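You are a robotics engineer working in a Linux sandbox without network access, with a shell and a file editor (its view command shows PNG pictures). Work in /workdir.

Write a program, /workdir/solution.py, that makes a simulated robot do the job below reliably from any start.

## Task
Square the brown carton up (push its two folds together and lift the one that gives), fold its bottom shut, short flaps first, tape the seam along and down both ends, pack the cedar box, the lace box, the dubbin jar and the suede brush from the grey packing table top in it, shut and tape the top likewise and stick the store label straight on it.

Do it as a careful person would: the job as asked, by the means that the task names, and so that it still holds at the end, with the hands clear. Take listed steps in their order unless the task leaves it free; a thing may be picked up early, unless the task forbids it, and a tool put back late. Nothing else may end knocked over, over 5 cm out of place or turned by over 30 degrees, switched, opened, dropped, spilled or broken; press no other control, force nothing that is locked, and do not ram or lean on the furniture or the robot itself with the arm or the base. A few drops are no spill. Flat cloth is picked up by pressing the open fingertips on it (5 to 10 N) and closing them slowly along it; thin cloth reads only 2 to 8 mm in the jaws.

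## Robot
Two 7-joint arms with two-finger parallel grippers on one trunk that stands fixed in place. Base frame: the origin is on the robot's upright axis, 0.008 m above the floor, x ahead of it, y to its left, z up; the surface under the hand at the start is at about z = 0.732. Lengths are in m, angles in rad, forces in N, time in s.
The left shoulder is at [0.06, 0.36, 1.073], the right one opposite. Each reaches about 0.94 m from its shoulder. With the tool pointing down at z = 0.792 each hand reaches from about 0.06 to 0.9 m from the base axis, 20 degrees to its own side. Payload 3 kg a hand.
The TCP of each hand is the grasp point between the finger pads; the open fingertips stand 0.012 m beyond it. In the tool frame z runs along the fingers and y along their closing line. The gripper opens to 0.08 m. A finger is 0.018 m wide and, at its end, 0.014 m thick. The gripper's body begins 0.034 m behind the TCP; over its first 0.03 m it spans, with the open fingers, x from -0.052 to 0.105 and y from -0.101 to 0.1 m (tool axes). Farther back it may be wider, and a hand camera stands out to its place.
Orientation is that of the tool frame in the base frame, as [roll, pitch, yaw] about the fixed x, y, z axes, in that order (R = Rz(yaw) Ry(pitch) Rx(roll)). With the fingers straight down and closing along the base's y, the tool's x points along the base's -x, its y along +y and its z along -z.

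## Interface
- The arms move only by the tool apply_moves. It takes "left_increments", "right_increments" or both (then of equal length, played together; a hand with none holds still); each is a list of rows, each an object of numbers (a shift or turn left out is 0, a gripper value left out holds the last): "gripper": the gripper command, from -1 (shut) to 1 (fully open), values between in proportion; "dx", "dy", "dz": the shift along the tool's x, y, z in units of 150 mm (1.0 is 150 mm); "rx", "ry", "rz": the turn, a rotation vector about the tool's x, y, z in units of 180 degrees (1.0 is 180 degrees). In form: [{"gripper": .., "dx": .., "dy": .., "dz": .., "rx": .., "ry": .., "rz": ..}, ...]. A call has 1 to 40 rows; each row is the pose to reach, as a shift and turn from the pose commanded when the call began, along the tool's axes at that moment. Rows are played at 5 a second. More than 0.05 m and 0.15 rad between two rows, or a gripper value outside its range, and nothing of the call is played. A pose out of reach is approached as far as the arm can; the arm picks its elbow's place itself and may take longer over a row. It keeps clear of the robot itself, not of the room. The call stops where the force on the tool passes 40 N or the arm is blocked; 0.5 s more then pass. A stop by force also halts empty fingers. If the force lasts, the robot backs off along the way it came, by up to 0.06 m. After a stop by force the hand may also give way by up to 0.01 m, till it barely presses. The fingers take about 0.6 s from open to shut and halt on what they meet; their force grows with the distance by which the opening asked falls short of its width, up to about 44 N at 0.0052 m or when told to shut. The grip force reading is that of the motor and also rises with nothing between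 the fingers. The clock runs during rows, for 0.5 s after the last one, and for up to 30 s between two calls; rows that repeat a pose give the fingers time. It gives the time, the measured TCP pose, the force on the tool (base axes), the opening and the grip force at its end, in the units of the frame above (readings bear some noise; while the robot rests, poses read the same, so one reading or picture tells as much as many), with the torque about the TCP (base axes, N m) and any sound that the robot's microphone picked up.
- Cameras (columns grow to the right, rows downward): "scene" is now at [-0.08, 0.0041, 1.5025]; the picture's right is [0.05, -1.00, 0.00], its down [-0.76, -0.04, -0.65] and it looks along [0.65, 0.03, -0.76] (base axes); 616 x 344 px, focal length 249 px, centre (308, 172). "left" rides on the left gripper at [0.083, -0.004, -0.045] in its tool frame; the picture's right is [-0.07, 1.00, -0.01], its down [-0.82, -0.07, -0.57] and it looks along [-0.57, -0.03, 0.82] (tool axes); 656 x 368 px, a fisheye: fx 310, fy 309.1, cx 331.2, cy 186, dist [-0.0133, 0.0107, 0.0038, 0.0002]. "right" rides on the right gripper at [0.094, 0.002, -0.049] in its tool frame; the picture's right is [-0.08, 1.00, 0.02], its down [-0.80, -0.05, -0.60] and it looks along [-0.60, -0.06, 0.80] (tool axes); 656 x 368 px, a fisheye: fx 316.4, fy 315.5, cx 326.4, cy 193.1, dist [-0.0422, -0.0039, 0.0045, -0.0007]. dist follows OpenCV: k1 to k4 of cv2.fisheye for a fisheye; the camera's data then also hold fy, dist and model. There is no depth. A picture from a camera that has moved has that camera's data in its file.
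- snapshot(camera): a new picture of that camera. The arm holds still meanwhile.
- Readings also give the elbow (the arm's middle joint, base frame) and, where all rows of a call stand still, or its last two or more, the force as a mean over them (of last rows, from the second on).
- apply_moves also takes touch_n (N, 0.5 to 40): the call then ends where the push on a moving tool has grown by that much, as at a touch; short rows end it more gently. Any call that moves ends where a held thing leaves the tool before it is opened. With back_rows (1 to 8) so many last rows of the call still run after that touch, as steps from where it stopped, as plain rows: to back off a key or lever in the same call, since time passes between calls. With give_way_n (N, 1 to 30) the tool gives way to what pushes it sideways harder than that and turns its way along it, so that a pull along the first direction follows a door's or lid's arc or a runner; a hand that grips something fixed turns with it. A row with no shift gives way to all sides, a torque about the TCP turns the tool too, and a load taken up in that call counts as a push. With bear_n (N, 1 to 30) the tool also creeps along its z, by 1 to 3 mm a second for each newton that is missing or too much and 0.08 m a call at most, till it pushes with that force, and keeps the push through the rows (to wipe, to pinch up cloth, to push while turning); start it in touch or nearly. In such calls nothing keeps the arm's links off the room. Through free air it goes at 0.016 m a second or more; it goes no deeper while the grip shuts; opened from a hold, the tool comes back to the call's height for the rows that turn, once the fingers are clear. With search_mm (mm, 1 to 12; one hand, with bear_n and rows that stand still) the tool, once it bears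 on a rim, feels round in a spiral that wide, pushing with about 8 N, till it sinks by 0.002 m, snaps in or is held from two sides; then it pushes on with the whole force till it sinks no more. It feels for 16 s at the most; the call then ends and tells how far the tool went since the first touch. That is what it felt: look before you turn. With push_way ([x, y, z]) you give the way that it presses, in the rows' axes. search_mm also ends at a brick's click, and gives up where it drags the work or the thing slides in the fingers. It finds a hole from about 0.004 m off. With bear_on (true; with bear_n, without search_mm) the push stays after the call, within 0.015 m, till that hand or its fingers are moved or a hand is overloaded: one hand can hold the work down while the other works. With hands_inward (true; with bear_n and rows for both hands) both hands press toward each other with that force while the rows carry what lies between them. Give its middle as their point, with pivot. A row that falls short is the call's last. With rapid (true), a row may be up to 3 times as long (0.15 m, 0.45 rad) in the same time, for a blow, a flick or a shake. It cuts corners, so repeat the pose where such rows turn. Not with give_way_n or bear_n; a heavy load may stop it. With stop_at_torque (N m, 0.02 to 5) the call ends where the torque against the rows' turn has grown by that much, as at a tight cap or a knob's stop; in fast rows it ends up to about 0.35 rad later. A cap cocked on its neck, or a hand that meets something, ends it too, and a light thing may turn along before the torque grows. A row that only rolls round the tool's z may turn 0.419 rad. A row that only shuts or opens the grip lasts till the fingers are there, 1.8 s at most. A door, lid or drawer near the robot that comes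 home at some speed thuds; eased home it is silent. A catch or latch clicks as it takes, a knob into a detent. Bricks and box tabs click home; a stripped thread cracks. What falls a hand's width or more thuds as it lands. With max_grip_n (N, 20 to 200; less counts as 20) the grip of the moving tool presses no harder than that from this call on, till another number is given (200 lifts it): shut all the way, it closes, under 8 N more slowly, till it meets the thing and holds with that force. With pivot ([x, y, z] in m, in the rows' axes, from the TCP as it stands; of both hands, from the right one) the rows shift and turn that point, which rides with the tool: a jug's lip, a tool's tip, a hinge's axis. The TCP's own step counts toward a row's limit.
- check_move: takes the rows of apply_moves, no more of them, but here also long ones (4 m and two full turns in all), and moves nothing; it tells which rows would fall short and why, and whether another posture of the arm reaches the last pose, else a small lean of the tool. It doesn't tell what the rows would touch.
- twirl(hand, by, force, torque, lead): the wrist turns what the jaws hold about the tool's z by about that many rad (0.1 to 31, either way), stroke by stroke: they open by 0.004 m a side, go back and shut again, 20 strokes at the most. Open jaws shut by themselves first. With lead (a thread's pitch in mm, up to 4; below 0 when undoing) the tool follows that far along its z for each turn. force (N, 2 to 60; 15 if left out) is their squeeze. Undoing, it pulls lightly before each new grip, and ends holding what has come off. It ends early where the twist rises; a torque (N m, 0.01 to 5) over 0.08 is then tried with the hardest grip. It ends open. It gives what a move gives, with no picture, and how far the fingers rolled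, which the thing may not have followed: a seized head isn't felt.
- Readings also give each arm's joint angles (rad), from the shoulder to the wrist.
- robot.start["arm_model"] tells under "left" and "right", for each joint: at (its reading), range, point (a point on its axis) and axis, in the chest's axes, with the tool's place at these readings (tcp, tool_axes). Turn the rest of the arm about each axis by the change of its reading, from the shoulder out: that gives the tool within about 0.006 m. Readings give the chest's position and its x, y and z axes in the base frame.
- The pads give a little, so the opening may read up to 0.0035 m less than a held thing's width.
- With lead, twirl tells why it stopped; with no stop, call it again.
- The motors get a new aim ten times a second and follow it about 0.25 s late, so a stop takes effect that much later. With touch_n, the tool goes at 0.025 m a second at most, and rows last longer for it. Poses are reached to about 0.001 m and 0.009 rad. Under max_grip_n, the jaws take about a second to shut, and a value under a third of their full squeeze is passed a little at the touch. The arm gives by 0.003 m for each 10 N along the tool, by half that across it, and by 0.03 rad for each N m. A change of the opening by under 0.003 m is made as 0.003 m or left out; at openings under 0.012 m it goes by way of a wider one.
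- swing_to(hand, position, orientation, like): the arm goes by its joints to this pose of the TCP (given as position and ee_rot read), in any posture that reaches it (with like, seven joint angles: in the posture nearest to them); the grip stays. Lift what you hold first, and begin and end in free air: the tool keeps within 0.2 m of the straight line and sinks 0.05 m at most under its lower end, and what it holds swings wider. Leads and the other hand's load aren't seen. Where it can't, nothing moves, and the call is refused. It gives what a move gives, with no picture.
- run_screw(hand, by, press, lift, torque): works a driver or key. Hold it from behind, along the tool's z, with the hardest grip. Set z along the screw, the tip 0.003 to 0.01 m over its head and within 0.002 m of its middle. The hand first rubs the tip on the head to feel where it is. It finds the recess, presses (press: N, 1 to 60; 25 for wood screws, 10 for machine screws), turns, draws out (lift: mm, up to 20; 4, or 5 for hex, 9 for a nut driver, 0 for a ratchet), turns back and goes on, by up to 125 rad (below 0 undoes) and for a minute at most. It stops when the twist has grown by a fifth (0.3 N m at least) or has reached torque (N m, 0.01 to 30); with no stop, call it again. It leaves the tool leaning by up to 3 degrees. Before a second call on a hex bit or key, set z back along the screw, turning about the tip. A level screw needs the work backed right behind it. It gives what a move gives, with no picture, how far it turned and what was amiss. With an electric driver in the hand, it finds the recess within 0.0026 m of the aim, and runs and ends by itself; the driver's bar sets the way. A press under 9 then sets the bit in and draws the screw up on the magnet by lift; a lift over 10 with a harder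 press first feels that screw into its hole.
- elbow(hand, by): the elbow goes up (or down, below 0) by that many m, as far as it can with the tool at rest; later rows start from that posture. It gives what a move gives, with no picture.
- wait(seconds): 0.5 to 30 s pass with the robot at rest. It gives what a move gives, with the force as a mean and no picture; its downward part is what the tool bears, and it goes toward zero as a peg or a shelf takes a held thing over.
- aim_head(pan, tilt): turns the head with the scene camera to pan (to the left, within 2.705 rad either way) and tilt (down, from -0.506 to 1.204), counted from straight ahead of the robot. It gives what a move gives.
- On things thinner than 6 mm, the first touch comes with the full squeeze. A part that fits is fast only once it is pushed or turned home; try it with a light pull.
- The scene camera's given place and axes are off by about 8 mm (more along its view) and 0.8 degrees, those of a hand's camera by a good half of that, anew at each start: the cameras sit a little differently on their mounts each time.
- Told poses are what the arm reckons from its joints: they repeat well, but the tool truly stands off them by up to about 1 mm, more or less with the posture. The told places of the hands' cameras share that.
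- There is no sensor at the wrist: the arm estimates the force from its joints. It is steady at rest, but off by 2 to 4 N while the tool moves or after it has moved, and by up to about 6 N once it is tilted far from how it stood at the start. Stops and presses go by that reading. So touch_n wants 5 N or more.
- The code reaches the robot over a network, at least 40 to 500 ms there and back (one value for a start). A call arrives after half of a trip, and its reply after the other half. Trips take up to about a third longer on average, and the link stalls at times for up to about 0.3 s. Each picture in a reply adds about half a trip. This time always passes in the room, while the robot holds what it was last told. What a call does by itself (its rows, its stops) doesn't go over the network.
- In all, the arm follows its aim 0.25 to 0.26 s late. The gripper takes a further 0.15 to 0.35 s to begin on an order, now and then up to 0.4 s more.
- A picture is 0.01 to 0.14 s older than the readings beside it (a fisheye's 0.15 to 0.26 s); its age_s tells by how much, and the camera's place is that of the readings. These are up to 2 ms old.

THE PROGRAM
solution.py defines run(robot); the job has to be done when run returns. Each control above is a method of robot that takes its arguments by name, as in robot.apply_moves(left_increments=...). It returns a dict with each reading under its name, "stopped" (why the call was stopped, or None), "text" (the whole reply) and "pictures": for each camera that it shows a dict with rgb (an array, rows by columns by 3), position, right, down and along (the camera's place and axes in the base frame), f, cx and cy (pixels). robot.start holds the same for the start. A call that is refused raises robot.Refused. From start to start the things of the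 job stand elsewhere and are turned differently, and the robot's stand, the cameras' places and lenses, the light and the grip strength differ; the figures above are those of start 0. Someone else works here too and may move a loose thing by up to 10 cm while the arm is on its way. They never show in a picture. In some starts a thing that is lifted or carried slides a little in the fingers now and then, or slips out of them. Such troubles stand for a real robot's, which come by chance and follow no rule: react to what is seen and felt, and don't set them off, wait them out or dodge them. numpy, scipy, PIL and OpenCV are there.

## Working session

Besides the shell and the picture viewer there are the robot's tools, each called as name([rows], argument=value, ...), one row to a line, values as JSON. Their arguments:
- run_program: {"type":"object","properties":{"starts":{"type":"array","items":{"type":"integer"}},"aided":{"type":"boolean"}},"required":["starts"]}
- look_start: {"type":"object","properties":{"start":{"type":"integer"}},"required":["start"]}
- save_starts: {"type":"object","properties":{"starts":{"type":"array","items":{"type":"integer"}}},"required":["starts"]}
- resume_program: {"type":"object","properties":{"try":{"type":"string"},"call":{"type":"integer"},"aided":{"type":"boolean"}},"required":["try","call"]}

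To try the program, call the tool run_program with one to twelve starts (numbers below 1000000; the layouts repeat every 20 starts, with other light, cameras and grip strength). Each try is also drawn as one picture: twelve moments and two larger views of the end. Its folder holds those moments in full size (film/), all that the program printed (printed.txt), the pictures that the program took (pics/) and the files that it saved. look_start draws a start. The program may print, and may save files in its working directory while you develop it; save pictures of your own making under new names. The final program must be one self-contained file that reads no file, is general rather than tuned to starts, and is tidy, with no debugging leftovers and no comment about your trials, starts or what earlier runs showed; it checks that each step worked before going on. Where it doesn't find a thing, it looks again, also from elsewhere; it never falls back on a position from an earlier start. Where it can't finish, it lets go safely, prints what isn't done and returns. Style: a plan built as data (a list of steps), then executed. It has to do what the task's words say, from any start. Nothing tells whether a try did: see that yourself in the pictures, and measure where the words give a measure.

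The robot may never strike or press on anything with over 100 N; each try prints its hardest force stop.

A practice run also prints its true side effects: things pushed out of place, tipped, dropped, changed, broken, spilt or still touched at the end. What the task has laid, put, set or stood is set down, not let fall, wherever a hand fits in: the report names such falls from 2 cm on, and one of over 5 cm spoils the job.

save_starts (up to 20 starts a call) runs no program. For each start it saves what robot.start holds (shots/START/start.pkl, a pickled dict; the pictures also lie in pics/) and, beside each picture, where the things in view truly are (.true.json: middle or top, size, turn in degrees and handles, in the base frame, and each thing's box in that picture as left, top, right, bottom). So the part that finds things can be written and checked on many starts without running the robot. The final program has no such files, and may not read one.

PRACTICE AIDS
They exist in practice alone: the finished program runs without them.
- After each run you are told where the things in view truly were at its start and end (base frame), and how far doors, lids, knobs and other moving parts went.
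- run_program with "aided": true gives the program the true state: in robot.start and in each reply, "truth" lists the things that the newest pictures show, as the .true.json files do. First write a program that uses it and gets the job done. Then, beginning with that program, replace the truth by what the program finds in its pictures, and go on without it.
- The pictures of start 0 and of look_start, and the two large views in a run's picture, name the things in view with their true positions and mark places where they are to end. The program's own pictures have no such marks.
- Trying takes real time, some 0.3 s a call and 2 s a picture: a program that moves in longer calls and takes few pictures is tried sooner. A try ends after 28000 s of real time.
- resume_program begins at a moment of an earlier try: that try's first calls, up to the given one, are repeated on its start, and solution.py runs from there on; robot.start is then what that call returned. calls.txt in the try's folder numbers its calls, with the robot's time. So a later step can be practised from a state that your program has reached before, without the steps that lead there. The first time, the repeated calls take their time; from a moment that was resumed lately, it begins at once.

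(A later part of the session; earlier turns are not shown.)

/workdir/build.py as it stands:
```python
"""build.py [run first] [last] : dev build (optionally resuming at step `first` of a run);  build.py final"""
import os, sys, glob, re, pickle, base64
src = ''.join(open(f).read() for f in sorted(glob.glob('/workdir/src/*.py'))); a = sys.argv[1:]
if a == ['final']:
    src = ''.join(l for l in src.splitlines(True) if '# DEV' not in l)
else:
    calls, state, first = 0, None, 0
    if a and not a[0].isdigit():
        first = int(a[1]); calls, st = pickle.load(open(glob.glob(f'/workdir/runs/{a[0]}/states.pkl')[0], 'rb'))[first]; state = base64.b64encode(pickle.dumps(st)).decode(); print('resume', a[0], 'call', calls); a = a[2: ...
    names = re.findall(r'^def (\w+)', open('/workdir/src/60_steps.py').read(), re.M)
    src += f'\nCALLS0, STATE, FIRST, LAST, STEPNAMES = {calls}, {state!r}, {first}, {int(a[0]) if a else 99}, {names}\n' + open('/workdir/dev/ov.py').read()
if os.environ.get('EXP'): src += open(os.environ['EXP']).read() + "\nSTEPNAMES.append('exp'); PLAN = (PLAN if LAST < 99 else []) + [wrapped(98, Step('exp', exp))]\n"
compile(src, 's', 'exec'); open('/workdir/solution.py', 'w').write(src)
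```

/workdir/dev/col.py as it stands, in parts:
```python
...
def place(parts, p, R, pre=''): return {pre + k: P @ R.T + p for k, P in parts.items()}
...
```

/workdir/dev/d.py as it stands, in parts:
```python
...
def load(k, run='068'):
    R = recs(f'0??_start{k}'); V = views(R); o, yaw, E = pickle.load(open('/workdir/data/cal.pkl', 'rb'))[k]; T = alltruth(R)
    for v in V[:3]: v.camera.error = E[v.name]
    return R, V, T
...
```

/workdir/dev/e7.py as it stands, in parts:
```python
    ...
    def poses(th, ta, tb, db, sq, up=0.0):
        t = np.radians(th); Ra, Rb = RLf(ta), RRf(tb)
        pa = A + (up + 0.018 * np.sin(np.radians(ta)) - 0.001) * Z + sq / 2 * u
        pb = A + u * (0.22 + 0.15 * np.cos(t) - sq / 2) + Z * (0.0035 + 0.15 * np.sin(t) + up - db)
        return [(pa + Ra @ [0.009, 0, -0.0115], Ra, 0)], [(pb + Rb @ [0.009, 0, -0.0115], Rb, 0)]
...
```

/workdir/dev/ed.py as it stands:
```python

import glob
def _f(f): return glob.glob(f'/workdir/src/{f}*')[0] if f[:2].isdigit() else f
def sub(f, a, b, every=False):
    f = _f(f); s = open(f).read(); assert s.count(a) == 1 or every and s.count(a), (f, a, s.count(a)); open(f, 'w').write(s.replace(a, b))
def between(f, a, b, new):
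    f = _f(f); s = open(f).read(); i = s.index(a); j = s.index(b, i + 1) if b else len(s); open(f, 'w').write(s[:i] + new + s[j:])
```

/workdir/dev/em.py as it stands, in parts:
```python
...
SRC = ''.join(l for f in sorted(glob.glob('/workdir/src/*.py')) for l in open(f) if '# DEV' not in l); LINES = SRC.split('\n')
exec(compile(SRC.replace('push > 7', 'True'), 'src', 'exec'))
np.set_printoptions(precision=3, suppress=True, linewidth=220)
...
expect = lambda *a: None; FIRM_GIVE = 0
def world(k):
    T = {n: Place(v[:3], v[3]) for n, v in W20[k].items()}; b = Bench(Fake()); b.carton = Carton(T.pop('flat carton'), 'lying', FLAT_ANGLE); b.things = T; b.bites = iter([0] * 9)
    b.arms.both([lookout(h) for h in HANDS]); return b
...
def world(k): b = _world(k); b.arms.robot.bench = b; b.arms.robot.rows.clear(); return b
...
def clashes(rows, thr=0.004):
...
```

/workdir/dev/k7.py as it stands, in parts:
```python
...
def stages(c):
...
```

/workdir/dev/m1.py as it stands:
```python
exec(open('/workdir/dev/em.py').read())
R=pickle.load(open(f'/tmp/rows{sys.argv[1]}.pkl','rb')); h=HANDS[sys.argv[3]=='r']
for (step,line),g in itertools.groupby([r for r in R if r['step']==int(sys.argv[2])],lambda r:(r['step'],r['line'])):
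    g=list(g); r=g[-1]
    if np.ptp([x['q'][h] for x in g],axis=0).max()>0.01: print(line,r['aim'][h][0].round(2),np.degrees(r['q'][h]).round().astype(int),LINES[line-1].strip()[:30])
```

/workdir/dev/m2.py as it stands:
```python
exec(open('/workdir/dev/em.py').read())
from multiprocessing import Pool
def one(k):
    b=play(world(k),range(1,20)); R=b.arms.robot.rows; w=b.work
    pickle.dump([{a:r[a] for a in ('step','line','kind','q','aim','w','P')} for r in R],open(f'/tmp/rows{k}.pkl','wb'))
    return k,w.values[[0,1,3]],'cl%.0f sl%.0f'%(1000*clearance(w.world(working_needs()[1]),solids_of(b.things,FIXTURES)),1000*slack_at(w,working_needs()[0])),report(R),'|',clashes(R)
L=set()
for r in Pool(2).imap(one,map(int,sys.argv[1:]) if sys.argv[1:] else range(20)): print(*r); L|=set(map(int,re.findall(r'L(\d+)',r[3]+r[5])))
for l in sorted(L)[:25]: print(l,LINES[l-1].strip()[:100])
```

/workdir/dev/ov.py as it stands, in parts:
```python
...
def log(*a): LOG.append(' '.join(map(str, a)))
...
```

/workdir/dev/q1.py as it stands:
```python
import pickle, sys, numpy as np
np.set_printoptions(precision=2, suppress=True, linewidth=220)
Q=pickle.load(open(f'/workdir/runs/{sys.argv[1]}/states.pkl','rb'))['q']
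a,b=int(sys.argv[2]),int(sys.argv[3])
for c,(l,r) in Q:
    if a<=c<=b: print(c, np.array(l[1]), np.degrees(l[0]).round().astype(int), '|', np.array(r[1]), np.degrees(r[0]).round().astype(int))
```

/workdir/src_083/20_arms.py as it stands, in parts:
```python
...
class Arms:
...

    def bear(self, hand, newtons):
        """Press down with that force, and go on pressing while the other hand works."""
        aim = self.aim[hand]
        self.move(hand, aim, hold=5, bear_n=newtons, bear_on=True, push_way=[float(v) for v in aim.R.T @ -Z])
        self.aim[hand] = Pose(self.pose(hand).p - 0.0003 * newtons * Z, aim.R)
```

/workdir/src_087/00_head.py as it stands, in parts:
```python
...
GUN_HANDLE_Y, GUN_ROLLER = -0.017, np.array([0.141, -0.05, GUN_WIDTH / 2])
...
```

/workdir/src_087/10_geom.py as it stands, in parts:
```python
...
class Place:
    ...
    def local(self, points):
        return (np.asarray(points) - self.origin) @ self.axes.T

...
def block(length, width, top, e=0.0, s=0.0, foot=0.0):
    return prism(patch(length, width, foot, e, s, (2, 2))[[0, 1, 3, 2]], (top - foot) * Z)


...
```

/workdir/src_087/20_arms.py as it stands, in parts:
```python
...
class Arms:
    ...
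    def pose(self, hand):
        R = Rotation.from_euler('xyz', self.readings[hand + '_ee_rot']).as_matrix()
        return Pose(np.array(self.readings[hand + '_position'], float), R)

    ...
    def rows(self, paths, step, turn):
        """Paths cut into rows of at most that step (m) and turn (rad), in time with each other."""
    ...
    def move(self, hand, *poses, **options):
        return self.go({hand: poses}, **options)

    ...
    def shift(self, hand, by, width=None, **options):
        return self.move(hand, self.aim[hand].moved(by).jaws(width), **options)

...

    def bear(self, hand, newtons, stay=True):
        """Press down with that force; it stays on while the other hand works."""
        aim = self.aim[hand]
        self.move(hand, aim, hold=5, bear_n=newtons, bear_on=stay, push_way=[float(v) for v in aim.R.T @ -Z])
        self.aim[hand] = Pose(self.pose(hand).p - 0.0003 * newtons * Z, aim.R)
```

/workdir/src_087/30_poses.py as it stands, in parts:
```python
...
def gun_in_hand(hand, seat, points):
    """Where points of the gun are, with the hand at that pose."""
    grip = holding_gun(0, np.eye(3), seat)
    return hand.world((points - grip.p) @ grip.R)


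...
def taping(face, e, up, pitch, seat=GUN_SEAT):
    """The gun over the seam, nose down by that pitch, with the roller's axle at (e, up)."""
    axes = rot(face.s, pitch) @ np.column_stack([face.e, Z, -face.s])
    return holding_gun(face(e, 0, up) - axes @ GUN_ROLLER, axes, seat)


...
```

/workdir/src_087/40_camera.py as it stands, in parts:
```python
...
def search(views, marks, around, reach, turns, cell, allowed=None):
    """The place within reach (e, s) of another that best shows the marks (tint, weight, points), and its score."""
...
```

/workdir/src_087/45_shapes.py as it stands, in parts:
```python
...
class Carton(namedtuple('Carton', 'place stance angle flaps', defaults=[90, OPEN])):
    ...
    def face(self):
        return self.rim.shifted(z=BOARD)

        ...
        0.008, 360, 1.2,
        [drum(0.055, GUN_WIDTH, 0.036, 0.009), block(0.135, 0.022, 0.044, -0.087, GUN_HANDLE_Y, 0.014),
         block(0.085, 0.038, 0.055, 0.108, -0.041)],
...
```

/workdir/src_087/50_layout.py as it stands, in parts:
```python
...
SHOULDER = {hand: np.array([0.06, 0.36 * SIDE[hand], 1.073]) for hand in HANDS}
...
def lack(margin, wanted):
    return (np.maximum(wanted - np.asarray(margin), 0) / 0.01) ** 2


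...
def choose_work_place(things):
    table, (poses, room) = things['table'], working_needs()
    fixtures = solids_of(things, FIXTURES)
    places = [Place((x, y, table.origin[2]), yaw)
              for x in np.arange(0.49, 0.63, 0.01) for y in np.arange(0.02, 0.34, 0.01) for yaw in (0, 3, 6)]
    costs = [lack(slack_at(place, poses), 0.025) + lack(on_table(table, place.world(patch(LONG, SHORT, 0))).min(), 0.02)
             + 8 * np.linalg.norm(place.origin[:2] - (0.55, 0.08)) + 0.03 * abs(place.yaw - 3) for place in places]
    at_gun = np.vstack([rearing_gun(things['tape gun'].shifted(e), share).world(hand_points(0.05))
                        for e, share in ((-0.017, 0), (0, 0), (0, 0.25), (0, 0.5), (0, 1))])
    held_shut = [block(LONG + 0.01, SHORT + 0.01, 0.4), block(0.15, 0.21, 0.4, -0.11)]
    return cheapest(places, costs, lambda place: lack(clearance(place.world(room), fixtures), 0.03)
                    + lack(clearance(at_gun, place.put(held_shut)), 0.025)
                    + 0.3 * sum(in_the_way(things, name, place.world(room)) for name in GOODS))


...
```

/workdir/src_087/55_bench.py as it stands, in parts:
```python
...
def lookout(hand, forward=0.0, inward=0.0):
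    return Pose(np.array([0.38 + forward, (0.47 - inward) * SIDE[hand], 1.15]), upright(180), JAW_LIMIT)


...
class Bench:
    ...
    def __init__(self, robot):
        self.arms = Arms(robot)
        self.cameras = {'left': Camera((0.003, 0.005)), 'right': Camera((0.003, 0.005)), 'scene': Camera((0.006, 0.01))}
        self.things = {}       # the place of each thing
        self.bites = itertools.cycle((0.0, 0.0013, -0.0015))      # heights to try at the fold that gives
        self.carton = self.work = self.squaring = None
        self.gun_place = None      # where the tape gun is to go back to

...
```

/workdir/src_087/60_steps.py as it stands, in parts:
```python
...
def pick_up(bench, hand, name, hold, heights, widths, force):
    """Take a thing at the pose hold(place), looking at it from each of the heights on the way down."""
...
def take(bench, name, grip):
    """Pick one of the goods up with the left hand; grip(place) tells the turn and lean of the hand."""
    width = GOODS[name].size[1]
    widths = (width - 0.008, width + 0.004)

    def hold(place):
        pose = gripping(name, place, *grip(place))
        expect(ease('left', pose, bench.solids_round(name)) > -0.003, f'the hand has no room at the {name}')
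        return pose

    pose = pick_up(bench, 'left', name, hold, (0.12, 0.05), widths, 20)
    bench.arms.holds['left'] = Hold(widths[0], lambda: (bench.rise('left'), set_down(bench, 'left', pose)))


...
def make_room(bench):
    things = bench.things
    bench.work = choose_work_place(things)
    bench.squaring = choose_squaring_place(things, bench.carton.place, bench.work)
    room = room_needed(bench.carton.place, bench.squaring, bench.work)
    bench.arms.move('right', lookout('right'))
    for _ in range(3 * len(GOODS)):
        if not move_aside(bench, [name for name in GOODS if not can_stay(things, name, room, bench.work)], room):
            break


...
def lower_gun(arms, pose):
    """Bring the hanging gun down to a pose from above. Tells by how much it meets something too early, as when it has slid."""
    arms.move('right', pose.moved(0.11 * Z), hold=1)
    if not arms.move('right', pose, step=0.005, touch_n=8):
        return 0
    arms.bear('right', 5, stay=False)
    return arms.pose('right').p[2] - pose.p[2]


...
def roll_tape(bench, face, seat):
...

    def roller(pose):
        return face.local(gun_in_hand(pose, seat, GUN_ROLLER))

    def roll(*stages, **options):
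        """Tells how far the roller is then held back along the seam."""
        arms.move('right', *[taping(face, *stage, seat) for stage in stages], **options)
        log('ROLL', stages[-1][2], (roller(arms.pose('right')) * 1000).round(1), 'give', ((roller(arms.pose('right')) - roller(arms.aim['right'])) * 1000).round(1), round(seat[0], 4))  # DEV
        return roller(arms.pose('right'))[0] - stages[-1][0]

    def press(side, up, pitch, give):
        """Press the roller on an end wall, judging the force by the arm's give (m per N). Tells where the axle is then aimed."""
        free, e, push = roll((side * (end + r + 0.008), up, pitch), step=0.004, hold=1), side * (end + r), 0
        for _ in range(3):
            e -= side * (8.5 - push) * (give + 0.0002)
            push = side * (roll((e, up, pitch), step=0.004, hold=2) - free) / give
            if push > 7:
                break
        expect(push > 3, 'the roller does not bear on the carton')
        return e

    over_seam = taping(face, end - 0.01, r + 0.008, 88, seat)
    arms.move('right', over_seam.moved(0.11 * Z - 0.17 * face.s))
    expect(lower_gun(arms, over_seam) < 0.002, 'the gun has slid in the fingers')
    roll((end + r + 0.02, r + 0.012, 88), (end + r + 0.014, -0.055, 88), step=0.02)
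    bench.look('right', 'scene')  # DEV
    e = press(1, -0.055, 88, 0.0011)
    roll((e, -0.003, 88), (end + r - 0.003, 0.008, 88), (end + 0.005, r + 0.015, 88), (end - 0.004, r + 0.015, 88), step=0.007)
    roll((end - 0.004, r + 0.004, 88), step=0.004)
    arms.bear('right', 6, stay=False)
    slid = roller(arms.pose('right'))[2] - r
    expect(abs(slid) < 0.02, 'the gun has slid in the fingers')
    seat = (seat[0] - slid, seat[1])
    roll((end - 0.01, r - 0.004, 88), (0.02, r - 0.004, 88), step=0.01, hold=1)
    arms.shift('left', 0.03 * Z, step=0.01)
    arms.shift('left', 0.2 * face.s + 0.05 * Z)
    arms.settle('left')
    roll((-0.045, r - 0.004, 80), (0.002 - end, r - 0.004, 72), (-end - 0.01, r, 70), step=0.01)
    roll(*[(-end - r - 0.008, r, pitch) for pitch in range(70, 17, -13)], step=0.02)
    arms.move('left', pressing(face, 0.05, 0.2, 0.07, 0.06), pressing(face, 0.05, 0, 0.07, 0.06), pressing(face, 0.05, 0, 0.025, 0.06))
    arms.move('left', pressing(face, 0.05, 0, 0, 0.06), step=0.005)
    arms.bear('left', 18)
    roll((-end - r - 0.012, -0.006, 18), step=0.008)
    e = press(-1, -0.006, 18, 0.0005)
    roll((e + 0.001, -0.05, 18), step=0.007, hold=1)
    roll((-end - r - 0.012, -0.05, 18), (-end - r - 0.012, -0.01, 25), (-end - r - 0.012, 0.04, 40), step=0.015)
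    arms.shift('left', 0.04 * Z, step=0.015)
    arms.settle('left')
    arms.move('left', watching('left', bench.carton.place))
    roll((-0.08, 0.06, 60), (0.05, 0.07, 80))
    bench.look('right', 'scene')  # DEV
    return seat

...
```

View /tmp/a.png

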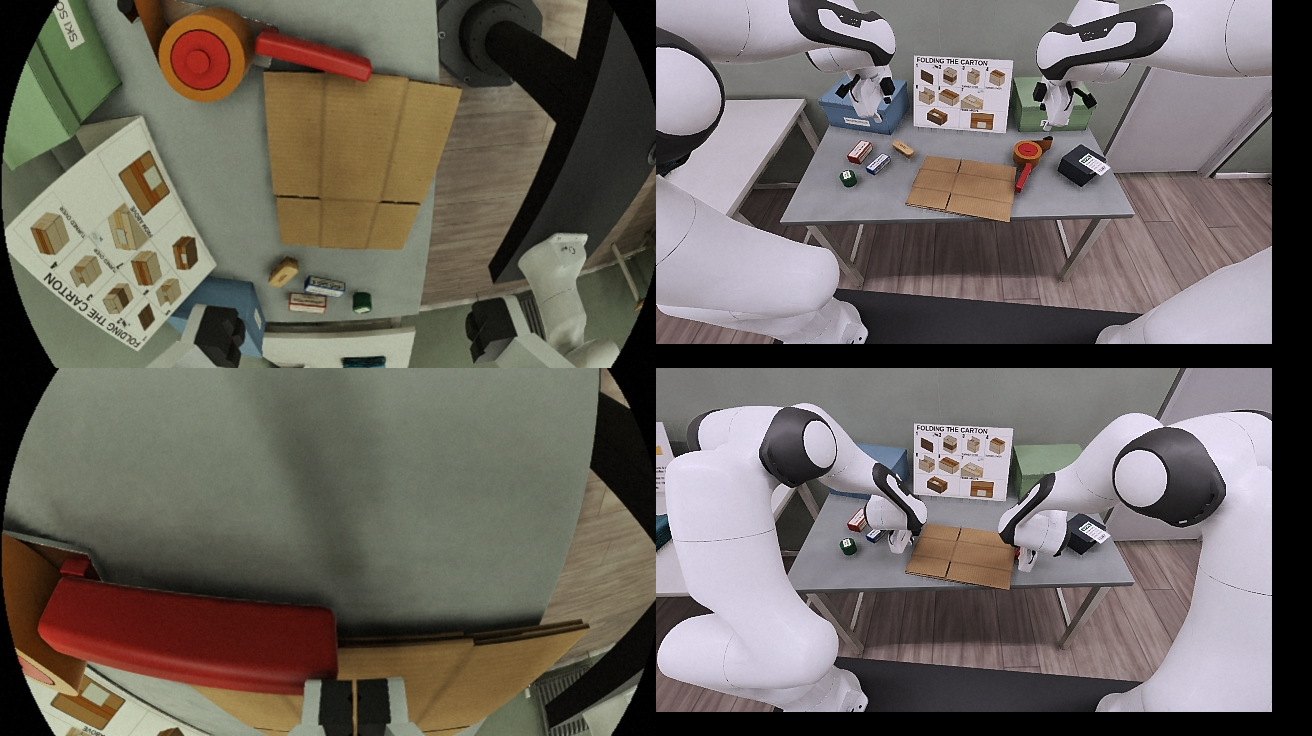

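```bash
cd /workdir && cat > dev/sq.py <<'E'
import re,sys,glob,pickle,numpy as np
for d in sorted(sum([glob.glob(f'runs/{a}*') for a in sys.argv[1:]],[])):
    T=open(d+'/log.txt').read(); S=pickle.load(open(d+'/states.pkl','rb')); est=S['end'][1][1]['things'][1]['table'][1][2]; out=[]; tz=None
    for seg in re.split(r'STEP ',T):
        if not seg.startswith('3 '): continue
        m=re.search(r'true \[\s*\S+\s+\S+\s+(\S+)\s*\]',seg)
        L=[l for l in seg.split('\n') if 'l* ' in l and 'r* ' in l]
        if tz is None and m: tz=float(m.group(1))-0.0062
        if len(L)<5: out.append('X'); continue
        v=[[list(map(float,x.split())) for x in re.findall(r'\[([^\]]*)\]',l)[:4]] for l in L[3:5]]
        out.append(f"l{(v[0][0][2]-tz)*1e3:.0f} r{(v[0][2][2]-tz)*1e3:.0f} F{(v[0][1][1]-v[0][3][1])/2:.0f}>{(v[1][1][1]-v[1][3][1])/2:.0f} {'FAIL' if 'FAIL' in seg else 'ok'}")
    if tz: print(d[5:],f'est-true {(est-tz)*1e3:.1f}',' | '.join(out))
E
python3 dev/sq.py 083 084 087
```

```text
083_start107 est-true -0.4 l14 r18 F11>6 ok
083_start111 est-true 0.4 l15 r19 F11>6 ok
083_start112 est-true -0.3 l13 r19 F10>6 ok
083_start114 est-true -1.0 l13 r18 F10>6 ok
083_start117 est-true -0.3 l14 r18 F10>6 ok
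083_start118 est-true 0.0 l16 r17 F12>6 ok
084_start100 est-true -1.0 l13 r18 F10>6 ok
084_start101 est-true -0.9 l14 r18 F10>7 ok
084_start102 est-true -0.3 l15 r18 F15>8 ok
084_start103 est-true -0.8 l13 r17 F10>6 ok
084_start111 est-true 0.4 l15 r18 F14>7 ok
084_start112 est-true -0.3 l13 r18 F12>6 ok
084_start114 est-true -1.0 l14 r18 F11>-0 FAIL | l13 r19 F10>-0 FAIL | l13 r16 F11>6 ok
084_start118 est-true 0.4 l16 r18 F10>6 ok
087_start102 est-true -0.3 l14 r18 F12>8 ok
087_start104 est-true 0.5 l13 r19 F12>6 ok
087_start105 est-true -0.5 l13 r17 F11>6 ok
087_start106 est-true 0.1 X | X | X | l14 r18 F14>10 ok
087_start108 est-true 0.5 l15 r20 F9>0 FAIL | l15 r22 F12>0 FAIL | l14 r18 F8>6 ok
087_start109 est-true -0.3 l13 r18 F10>6 ok
087_start110 est-true -0.9 l13 r17 F10>8 ok
087_start118 est-true 0.1 l16 r18 F9>5 ok
```

```bash
cd /workdir && awk '/^STEP 4/{c++} c==1' runs/087_start118/log.txt | cut -c1-330 | head -9; python3 dev/q1.py 087_start118 60 72 | tail -6 | cut -c1-200; OMP_NUM_THREADS=1 python3 dev/m1.py 18 4 r | cut -c1-100
```

```text
STEP 4 stand it bottom up @74
  #75 t137 L1459 l* [0.531 0.448 1.062] F[-1 -1  0] w79.8 r* [ 0.53  -0.012  1.062] F[-2  0  1] w79.8 
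CARTON lying [0.531 0.218] -87.4 64.8 [0 1 0 0] agr 0.93 0.15 | true [0.53  0.217 0.804] yaw -87.0 tilt 0 bw=114 lw=66 rw=66
  #79 t141 L1463 l* [0.48 0.62 1.15] F[0 0 2] w79.8 r [ 0.531 -0.012  1.062] F[-1  0  1] w79.8 
  #80 t144 L1464 l [0.48 0.62 1.15] F[0 0 3] w79.8 r* [0.374 0.211 0.962] F[ 1 -2 -2] w39.9  right hand out of reach, approached as far as the arm can: row 9 (row 9: the arm would meet the other arm; short by 0.017 m and 0.122 rad)
FAIL Blocked('out of reach') [1959, 1464, 347, 342]
  #84 t146 L0 l* [0.48 0.62 1.19] F[0 2 0] w79.8 r [0.374 0.21  0.962] F[ 1 -2 -2] w39.9 
  #85 t146 L0 l [0.48 0.62 1.19] F[0 2 0] w79.8 r* [0.374 0.21  0.962] F[ 1 -2 -2] w39.9  right hand out of reach, approached as far as the arm can: row 1 (row 1: the arm would meet the other arm; short by 0.01 m and 0.0 rad)
  #86 t148 L0 l [0.48  0.62  1.189] F[0 1 1] w79.8 r* [0.374 0.21  1.082] F[ 0 -2 -2] w39.9 
65 [0.55 0.43 0.9 ] [ -48   20   30  125   29   61 -136] | [0.52 0.23 0.9 ] [ 52  39  -1  91  14  36 -39]
66 [0.53 0.32 0.93] [ -40    1   36  141   45   49 -125] | [0.54 0.09 0.94] [ 40  23   2 111  19  38 -66]
67 [0.52 0.37 0.75] [ -28   29   23  139   33   19 -127] | [0.54 0.09 0.89] [ 43  28  -1 110  17  35 -64]
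68 [0.52 0.39 0.76] [ -30   27   22  139   32   21 -128] | [0.54 0.02 0.9 ] [ 38  21  -1 118  18  34 -70]
69 [0.52 0.39 1.02] [ -31  -10   20  137   28   59 -115] | [0.54 0.02 1.02] [ 38  10  -2 114  14  49 -65]
70 [0.53 0.44 1.06] [ -33  -11   19  131   15   62 -112] | [ 0.53 -0.02  1.06] [ 37   3  -3 117  10  54 -62]
1461 [0.38 0.2  0.87] [  77   42    0  110 -104   83   63] arms.move('right', Pose(pinch.
1462 [0.42 0.21 0.87] [  74   43   -2  107 -107   79   62] arms.move('right', pinch, step
1464 [0.58 0.21 0.98] [ 38  51  17  56 -14  74 -40] arms.move('right', *[upending(
1466 [0.58 0.21 0.97] [ 38  51  17  57 -14  73 -40] arms.move('right', upending(st
1468 [0.57 0.21 1.01] [ 38  48  17  57 -13  76 -39] arms.move('right', upending(st
1469 [ 0.51 -0.02  1.06] [ 35   1   0 121  10  53 -61] expect(bench.see_carton(standi
```

```bash
cd /workdir && cat > /tmp/e.py <<'E'
exec(open('/workdir/dev/ed.py').read())
sub('45', "block(0.135, 0.022, 0.044, -0.087, GUN_HANDLE_Y, 0.014)", "block(0.135, 0.022, 0.044, -0.087, GUN_HANDLE_Y)")
sub('55', "(0.0, 0.0013, -0.0015)", "(-0.0008, -0.002, 0.0006)")
sub('20', "def bear(self, hand, newtons, stay=True)", "def bear(self, hand, newtons)")
sub('20', "bear_on=stay", "bear_on=True")
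sub('60', """    if not arms.move('right', pose, step=0.005, touch_n=8):
        return 0
    arms.bear('right', 5, stay=False)
    return arms.pose('right').p[2] - pose.p[2]
""", """    touched = arms.move('right', pose, step=0.005, touch_n=8)
    return arms.pose('right').p[2] - pose.p[2] if touched else 0
""")
between('60', '    def roller(pose)', '    over_seam =', '''    def roll(*stages, **options):
        """Tells how far the roller then stands off its aim (along, up)."""
        arms.move('right', *[taping(face, *stage, seat) for stage in stages], **options)
        log('ROLL', stages[-1][2], 'aim', (np.array(stages[-1][:2]) * 1000).round(1), 'give', ((face.local(gun_in_hand(arms.pose('right'), seat, GUN_ROLLER))[::2] - stages[-1][:2]) * 1000).round(1))  # DEV
        return face.local(gun_in_hand(arms.pose('right'), seat, GUN_ROLLER))[::2] - stages[-1][:2]

    def press(touch, way, pitch, newtons, give):
        """Press the roller on where it is to touch, judging the force by the arm's give (m per N). Tells how deep it is aimed."""
        def lag(depth):
            return -roll((*np.add(touch, np.multiply(way, depth)), pitch), step=0.004, hold=1) @ way

        free, depth = lag(-0.01), 0.001
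        push = (lag(depth) - free) / give
        for _ in range(3):
            depth += (newtons - push) * give + 0.001 * (push < 2)
            push = (lag(depth) - free) / give
            if push > 0.8 * newtons:
                break
        expect(push > 3, 'the roller does not bear on the carton')
        return depth

''')
between('60', "    e = press(1,", "    arms.shift('left', 0.03 * Z", '''    depth = press((end + r, -0.055), (-1, 0), 88, 8.5, 0.0011)
    roll((end + r - depth, -0.003, 88), (end + r - 0.003, 0.008, 88), (end + 0.005, r + 0.012, 88), step=0.007)
    depth = press((end - 0.004, r), (0, -1), 88, 13, 0.0003)
    roll((0.02, r - depth, 88), step=0.01, hold=1)
''')
sub('60', "roll((-0.045, r - 0.004, 80), (0.002 - end, r - 0.004, 72), (-end - 0.01, r, 70), step=0.01)", "roll((-0.045, r - depth, 80), (0.002 - end, r - depth, 72), (-end - 0.01, r + 0.004 - depth, 70), step=0.01)\n    seat = (seat[0] + depth - 0.004, seat[1])")
sub('60', "    e = press(-1, -0.006, 18, 0.0005)\n    roll((e + 0.001, -0.05, 18)", "    depth = press((-end - r, -0.006), (1, 0), 18, 8.5, 0.0005)\n    roll((depth + 0.001 - end - r, -0.05, 18)")
sub('50', """              for x in np.arange(0.49, 0.63, 0.01) for y in np.arange(0.02, 0.34, 0.01) for yaw in (0, 3, 6)]
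""", """              for x in np.arange(0.49, 0.63, 0.01) for y in np.arange(0.02, 0.3, 0.01) for yaw in np.arange(0, max(7, 80 * y - 3), 3)]
    wrists = np.array([pose.p - 0.207 * pose.R[:, 2] for pose in poses['right']])
""")
sub('50', """             + 8 * np.linalg.norm""", """             + lack(np.linalg.norm((place.world(wrists) - SHOULDER['left'])[:, :2], axis=1).min(), 0.25)
             + 8 * np.linalg.norm""")
sub('/workdir/dev/em.py', "SRC.replace('push > 7', 'True')", "SRC.replace('push > 0.8 * newtons', 'True')")
open('/workdir/dev/em.py','a').write('''
def links(r, h):
    P = r['P'][h]; p, R = r['aim'][h]; K = [P[1] - 0.3 * Z, P[1], P[3], P[5], p - 0.207 * R[:, 2], p - 0.07 * R[:, 2]]
    return np.vstack([np.linspace(a, b, 8) for a, b in zip(K, K[1:])])
def selfdist(rows, thr=0.235):
    out = {}
    for r in rows[::2]:
        D = np.linalg.norm(links(r, 'left')[:, None] - links(r, 'right'), axis=-1); D[24:] += 0.02; D[:, 24:] += 0.02; D -= 0.02; i, j = np.unravel_index(D.argmin(), D.shape)
        if D.min() < min(thr, out.get(r['step'], [9])[0]): out[r['step']] = (D.min(), f"s{r['step']}L{r['line']}:{i // 8}{j // 8}={D.min() * 1000:.0f}")
    return ' '.join(v[1] for v in out.values())
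''')
sub('/workdir/dev/m2.py', "'|',clashes(R)", "'|',clashes(R)+' | '+selfdist(R)")
E
python3 /tmp/e.py; OMP_NUM_THREADS=1 python3 dev/m2.py | cut -c1-220
```

```text
0 [0.58 0.08 0.  ] cl30 sl37  |  | s2L1424:23=214 s7L1531:44=132 s8L1613:44=178 s10L1689:44=179 s11L1704:34=192 s12L1714:34=204 s13L1714:34=217 s15L1509:22=187 s16L1531:44=143 s17L1613:44=176 s18L1802:44=156
1 [0.54 0.08 6.  ] cl32 sl31  |  | s2L1423:44=220 s7L1531:44=132 s8L1613:44=172 s10L1689:44=179 s11L1704:34=192 s12L1704:34=205 s13L1714:34=217 s15L1509:22=200 s16L1531:44=142 s17L1613:44=173 s18L1802:44=156
2 [0.49 0.1  3.  ] cl32 sl32 s8L1339r:J4=4 s17L1339r:J4=4 |  | s2L1423:33=220 s7L1531:44=132 s8L1613:44=172 s10L1689:44=179 s11L1704:34=192 s12L1704:34=205 s13L1704:34=217 s15L1509:22=205 s16L1531:44=142 s17L1613:44=173 
3 [0.5  0.18 9.  ] cl23 sl21  |  | s2L1421:23=201 s7L1531:44=132 s8L1613:44=178 s9L1667:23=234 s10L1689:44=179 s11L1704:34=193 s12L1704:34=206 s13L1704:34=217 s15L1509:22=206 s16L1531:44=142 s17L1613:44=176 s18L1802:44=1
4 [0.56 0.04 0.  ] cl47 sl23  |  | s2L1421:33=220 s7L1531:44=132 s8L1613:44=176 s10L1689:44=179 s11L1714:34=192 s12L1714:34=204 s13L1714:34=217 s15L1509:22=193 s16L1531:44=142 s17L1613:44=178 s18L1802:44=156
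5 [0.53 0.08 3.  ] cl87 sl29  |  | s2L1423:44=220 s7L1531:44=132 s8L1613:44=178 s10L1689:44=179 s11L1704:34=192 s12L1714:34=205 s13L1704:34=217 s14L1704:44=223 s15L1509:22=199 s16L1531:44=142 s17L1613:44=176 s18L1802:44=
6 [0.55 0.12 6.  ] cl27 sl30  |  | s2L1424:23=214 s7L1531:44=132 s8L1613:44=172 s10L1689:44=179 s11L1714:34=192 s12L1714:34=205 s13L1704:34=217 s15L1509:22=205 s16L1531:44=142 s17L1613:44=173 s18L1802:44=156
7 [0.58 0.04 3.  ] cl47 sl30  | s8L1558r:label=3 s17L1558r:label=3 | s2L1421:33=220 s7L1531:44=132 s8L1613:44=176 s10L1689:44=179 s11L1704:34=192 s12L1714:34=205 s13L1704:34=217 s15L1509:22=198 s16L1531:44=143 s17L1613:4
8 [0.56 0.11 3.  ] cl28 sl31  |  | s2L1421:33=220 s7L1531:44=132 s8L1613:44=176 s10L1689:44=179 s11L1714:34=192 s12L1714:34=205 s13L1714:34=217 s15L1509:22=196 s16L1531:44=142 s17L1613:44=176 s18L1802:44=156
9 [0.55 0.06 3.  ] cl50 sl28 s1L1368l:J4=5 |  | s2L1421:33=220 s7L1531:44=132 s8L1613:44=172 s10L1689:44=179 s11L1704:34=192 s12L1714:34=205 s13L1704:34=217 s15L1509:22=196 s16L1531:44=142 s17L1613:44=172 s18L1802:44=156
10 [0.56 0.08 3.  ] cl105 sl46  |  | s2L1421:33=220 s7L1531:44=132 s8L1613:44=176 s10L1689:44=179 s11L1704:34=192 s12L1714:34=205 s13L1704:34=217 s15L1509:22=205 s16L1531:44=143 s17L1613:44=178 s18L1802:44=156
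11 [0.55 0.08 6.  ] cl25 sl33  |  | s7L1531:44=132 s8L1613:44=172 s10L1690:44=179 s11L1704:34=192 s12L1704:34=205 s13L1704:34=217 s15L1509:22=202 s16L1531:44=142 s17L1613:44=172 s18L1802:44=156
12 [0.6  0.07 6.  ] cl59 sl20  |  | s2L1423:33=220 s7L1531:44=132 s8L1613:44=176 s10L1689:44=179 s11L1704:34=192 s12L1714:34=205 s13L1714:34=217 s15L1510:23=199 s16L1531:44=142 s17L1613:44=178 s18L1802:44=172
13 [0.54 0.11 3.  ] cl29 sl45 s1L1366l:J7=0 |  | s2L1424:33=220 s7L1531:44=132 s8L1613:44=172 s10L1689:44=179 s11L1714:34=192 s12L1704:34=205 s13L1714:34=217 s15L1509:22=198 s16L1531:44=142 s17L1613:44=172 s18L1802:44=15
14 [0.55 0.08 3.  ] cl38 sl42  |  | s2L1423:33=220 s7L1531:44=132 s8L1613:44=172 s10L1689:44=179 s11L1704:34=192 s12L1704:34=205 s13L1714:34=217 s14L1338:32=56 s15L1509:22=196 s16L1531:44=142 s17L1613:44=173 s18L1802:44=
15 [0.55 0.08 3.  ] cl47 sl41  |  | s2L1423:33=220 s7L1531:44=132 s8L1613:44=176 s10L1689:44=179 s11L1704:34=192 s12L1704:34=205 s13L1704:34=217 s15L1509:22=199 s16L1531:44=143 s17L1613:44=178 s18L1802:44=156
16 [0.53 0.08 3.  ] cl41 sl29  |  | s2L1423:33=220 s7L1531:44=132 s8L1613:44=172 s10L1689:44=179 s11L1714:34=192 s12L1704:34=205 s13L1714:34=217 s15L1509:22=200 s16L1531:44=143 s17L1613:44=172 s18L1802:44=156
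17 [0.49 0.11 0.  ] cl30 sl57 s8L1625r:J5=1 s11L1698l:J4=7 s17L1624r:J5=0 |  | s2L1424:23=218 s7L1531:44=132 s8L1613:44=173 s9L1667:23=232 s10L1690:44=179 s11L1714:34=192 s12L1714:34=204 s13L1704:34=217 s15L1509:22=180 s
18 [0.5  0.21 9.  ] cl11 sl2  |  | s2L1424:23=194 s4L1463:03=230 s7L1531:44=132 s8L1613:44=172 s10L1689:44=179 s11L1714:34=193 s12L1704:34=206 s13L1704:34=217 s15L1509:22=204 s16L1531:44=143 s17L1613:44=172 s18L1802:44=1
19 [0.52 0.08 3.  ] cl74 sl30  |  | s2L1423:33=220 s7L1531:44=132 s8L1613:44=172 s10L1689:44=179 s11L1714:34=192 s12L1704:34=205 s13L1704:34=217 s15L1509:22=199 s16L1531:44=143 s17L1613:44=172 s18L1802:44=156
1338 pose = hold(bench.hover(hand, name, hold, heights))
1339 arms.move(hand, pose.moved(0.035 * Z))
1366 arms.move(hand, pose.jaws(0), step=0.002, touch_n=9)
1368 bench.rise(hand)
1421 arms.both(sliding(flat, hold, 0.08), sliding(flat, hold, 0.012))
1423 arms.both(*[sliding(place, hold, 0.001) for place in path[:1] * 6 + path], step=0.012, turn=0.05, ho
1424 bench.rise(*HANDS)
1463 arms.move('right', Pose(pinch.p + 0.09 * Z - 0.05 * tube.s, rot(-tube.e, 35) @ pinch.R, 0.04), pinch
1509 arms.both(*[on_top_short_flaps(rim, angle) for angle in (0, 10, 20, *range(30, 120, 15), 119, 119, 9
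1510 arms.both(on_top_short_flaps(rim, 45, up=0.1))
1531 arms.move('left', *[on_flap_at('left', angle) for angle in (*angles[1:], 60, 75, 90)], on_flap_at('l
1558 arms.move('right', *[rearing_gun(place, share, seat) for share in np.linspace(0.1, 1, 10)], step=0.0
1613 arms.shift('left', 0.03 * Z, step=0.01)
1624 roll((depth + 0.001 - end - r, -0.05, 18), step=0.007, hold=1)
1625 roll((-end - r - 0.012, -0.05, 18), (-end - r - 0.012, -0.01, 25), (-end - r - 0.012, 0.04, 40), ste
1667 carton = bench.see_carton({}, {'stance': 'on end', 'flaps': SHUT})
1689 arms.both(spreading(rim, 0, 0.16), spreading(rim, 0, 0.1))
1690 arms.both(*[spreading(rim, angle) for angle in (*range(0, 106, 15), *range(105, 29, -15))], step=0.0
1698 bench.rise('left')
1704 arms.move('left', inside(0, 0.25 - up), inside(0, 0.16 - up))
1714 arms.move('left', inside(0, 0.22 - up), step=0.02)
1802 lay(0.018, 0.014, hold=3)
```

```bash
cd /workdir && cat > /tmp/e.py <<'E'
exec(open('/workdir/dev/ed.py').read())
sub('60', "    bench.arms.move('right', lookout('right'))\n    for _ in range(3 * len", "    for _ in range(3 * len")
sub('60', "    pose = pick_up(bench, 'left', name", "    bench.arms.move('right', lookout('right'))\n    pose = pick_up(bench, 'left', name")
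sub('50', "0.03 * abs(place.yaw - 3)", "0.05 * abs(place.yaw - 4)")
sub('/workdir/dev/em.py', "        if D.min() < min(thr, out.get(r['step'], [9])[0])", "        if D.min() < min({2: 0.205, 7: 0.128, 8: 0.168, 10: 0.175, 11: 0.188, 12: 0.2, 13: 0.21, 15: 0.19, 16: 0.138, 17: 0.168, 18: 0.15}.get(r['step'], 0.222), out.get(r['step'], [9])[0])")
E
python3 /tmp/e.py; OMP_NUM_THREADS=1 python3 dev/m2.py | cut -c1-160; python3 build.py
```

```text
0 [0.55 0.08 6.  ] cl33 sl37  |  | 
1 [0.54 0.08 6.  ] cl32 sl31  |  | 
2 [0.49 0.1  3.  ] cl32 sl32 s8L1339r:J4=4 s17L1625r:J5=4 |  | 
3 [0.5  0.18 9.  ] cl23 sl21  |  | s2L1421:23=201
4 [0.56 0.04 0.  ] cl47 sl23  |  | 
5 [0.53 0.08 3.  ] cl87 sl29  |  | 
6 [0.55 0.12 6.  ] cl27 sl30  |  | 
7 [0.58 0.04 3.  ] cl47 sl30  | s8L1558r:label=3 s17L1558r:label=3 | 
8 [0.56 0.11 3.  ] cl28 sl31  |  | 
9 [0.55 0.06 3.  ] cl50 sl28 s1L1369l:J4=5 |  | 
10 [0.57 0.07 6.  ] cl95 sl38  |  | 
11 [0.55 0.08 6.  ] cl25 sl33  |  | 
12 [0.6  0.07 6.  ] cl59 sl20  |  | 
13 [0.54 0.11 3.  ] cl29 sl45 s1L1367l:J7=0 |  | 
14 [0.55 0.08 3.  ] cl38 sl42  |  | s14L1699:32=56
15 [0.55 0.08 3.  ] cl47 sl41  |  | 
16 [0.54 0.08 6.  ] cl38 sl26  |  | 
17 [0.49 0.11 0.  ] cl30 sl57 s8L1625r:J5=1 s11L1698l:J4=7 |  | s15L1509:22=180
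18 [0.5  0.21 9.  ] cl11 sl2  |  | s2L1424:23=194
19 [0.52 0.08 3.  ] cl74 sl30  |  | 
1339 arms.move(hand, pose.moved(0.035 * Z))
1367 arms.move(hand, pose.jaws(0), step=0.002, touch_n=9)
1369 bench.rise(hand)
1421 arms.both(sliding(flat, hold, 0.08), sliding(flat, hold, 0.012))
1424 bench.rise(*HANDS)
1509 arms.both(*[on_top_short_flaps(rim, angle) for angle in (0, 10, 20, *range(30, 120, 15), 119, 119, 9
1558 arms.move('right', *[rearing_gun(place, share, seat) for share in np.linspace(0.1, 1, 10)], step=0.0
1625 roll((-end - r - 0.012, -0.05, 18), (-end - r - 0.012, -0.01, 25), (-end - r - 0.012, 0.04, 40), ste
1698 bench.rise('left')
1699 place = bench.see_carton(hands=['right']).place
```

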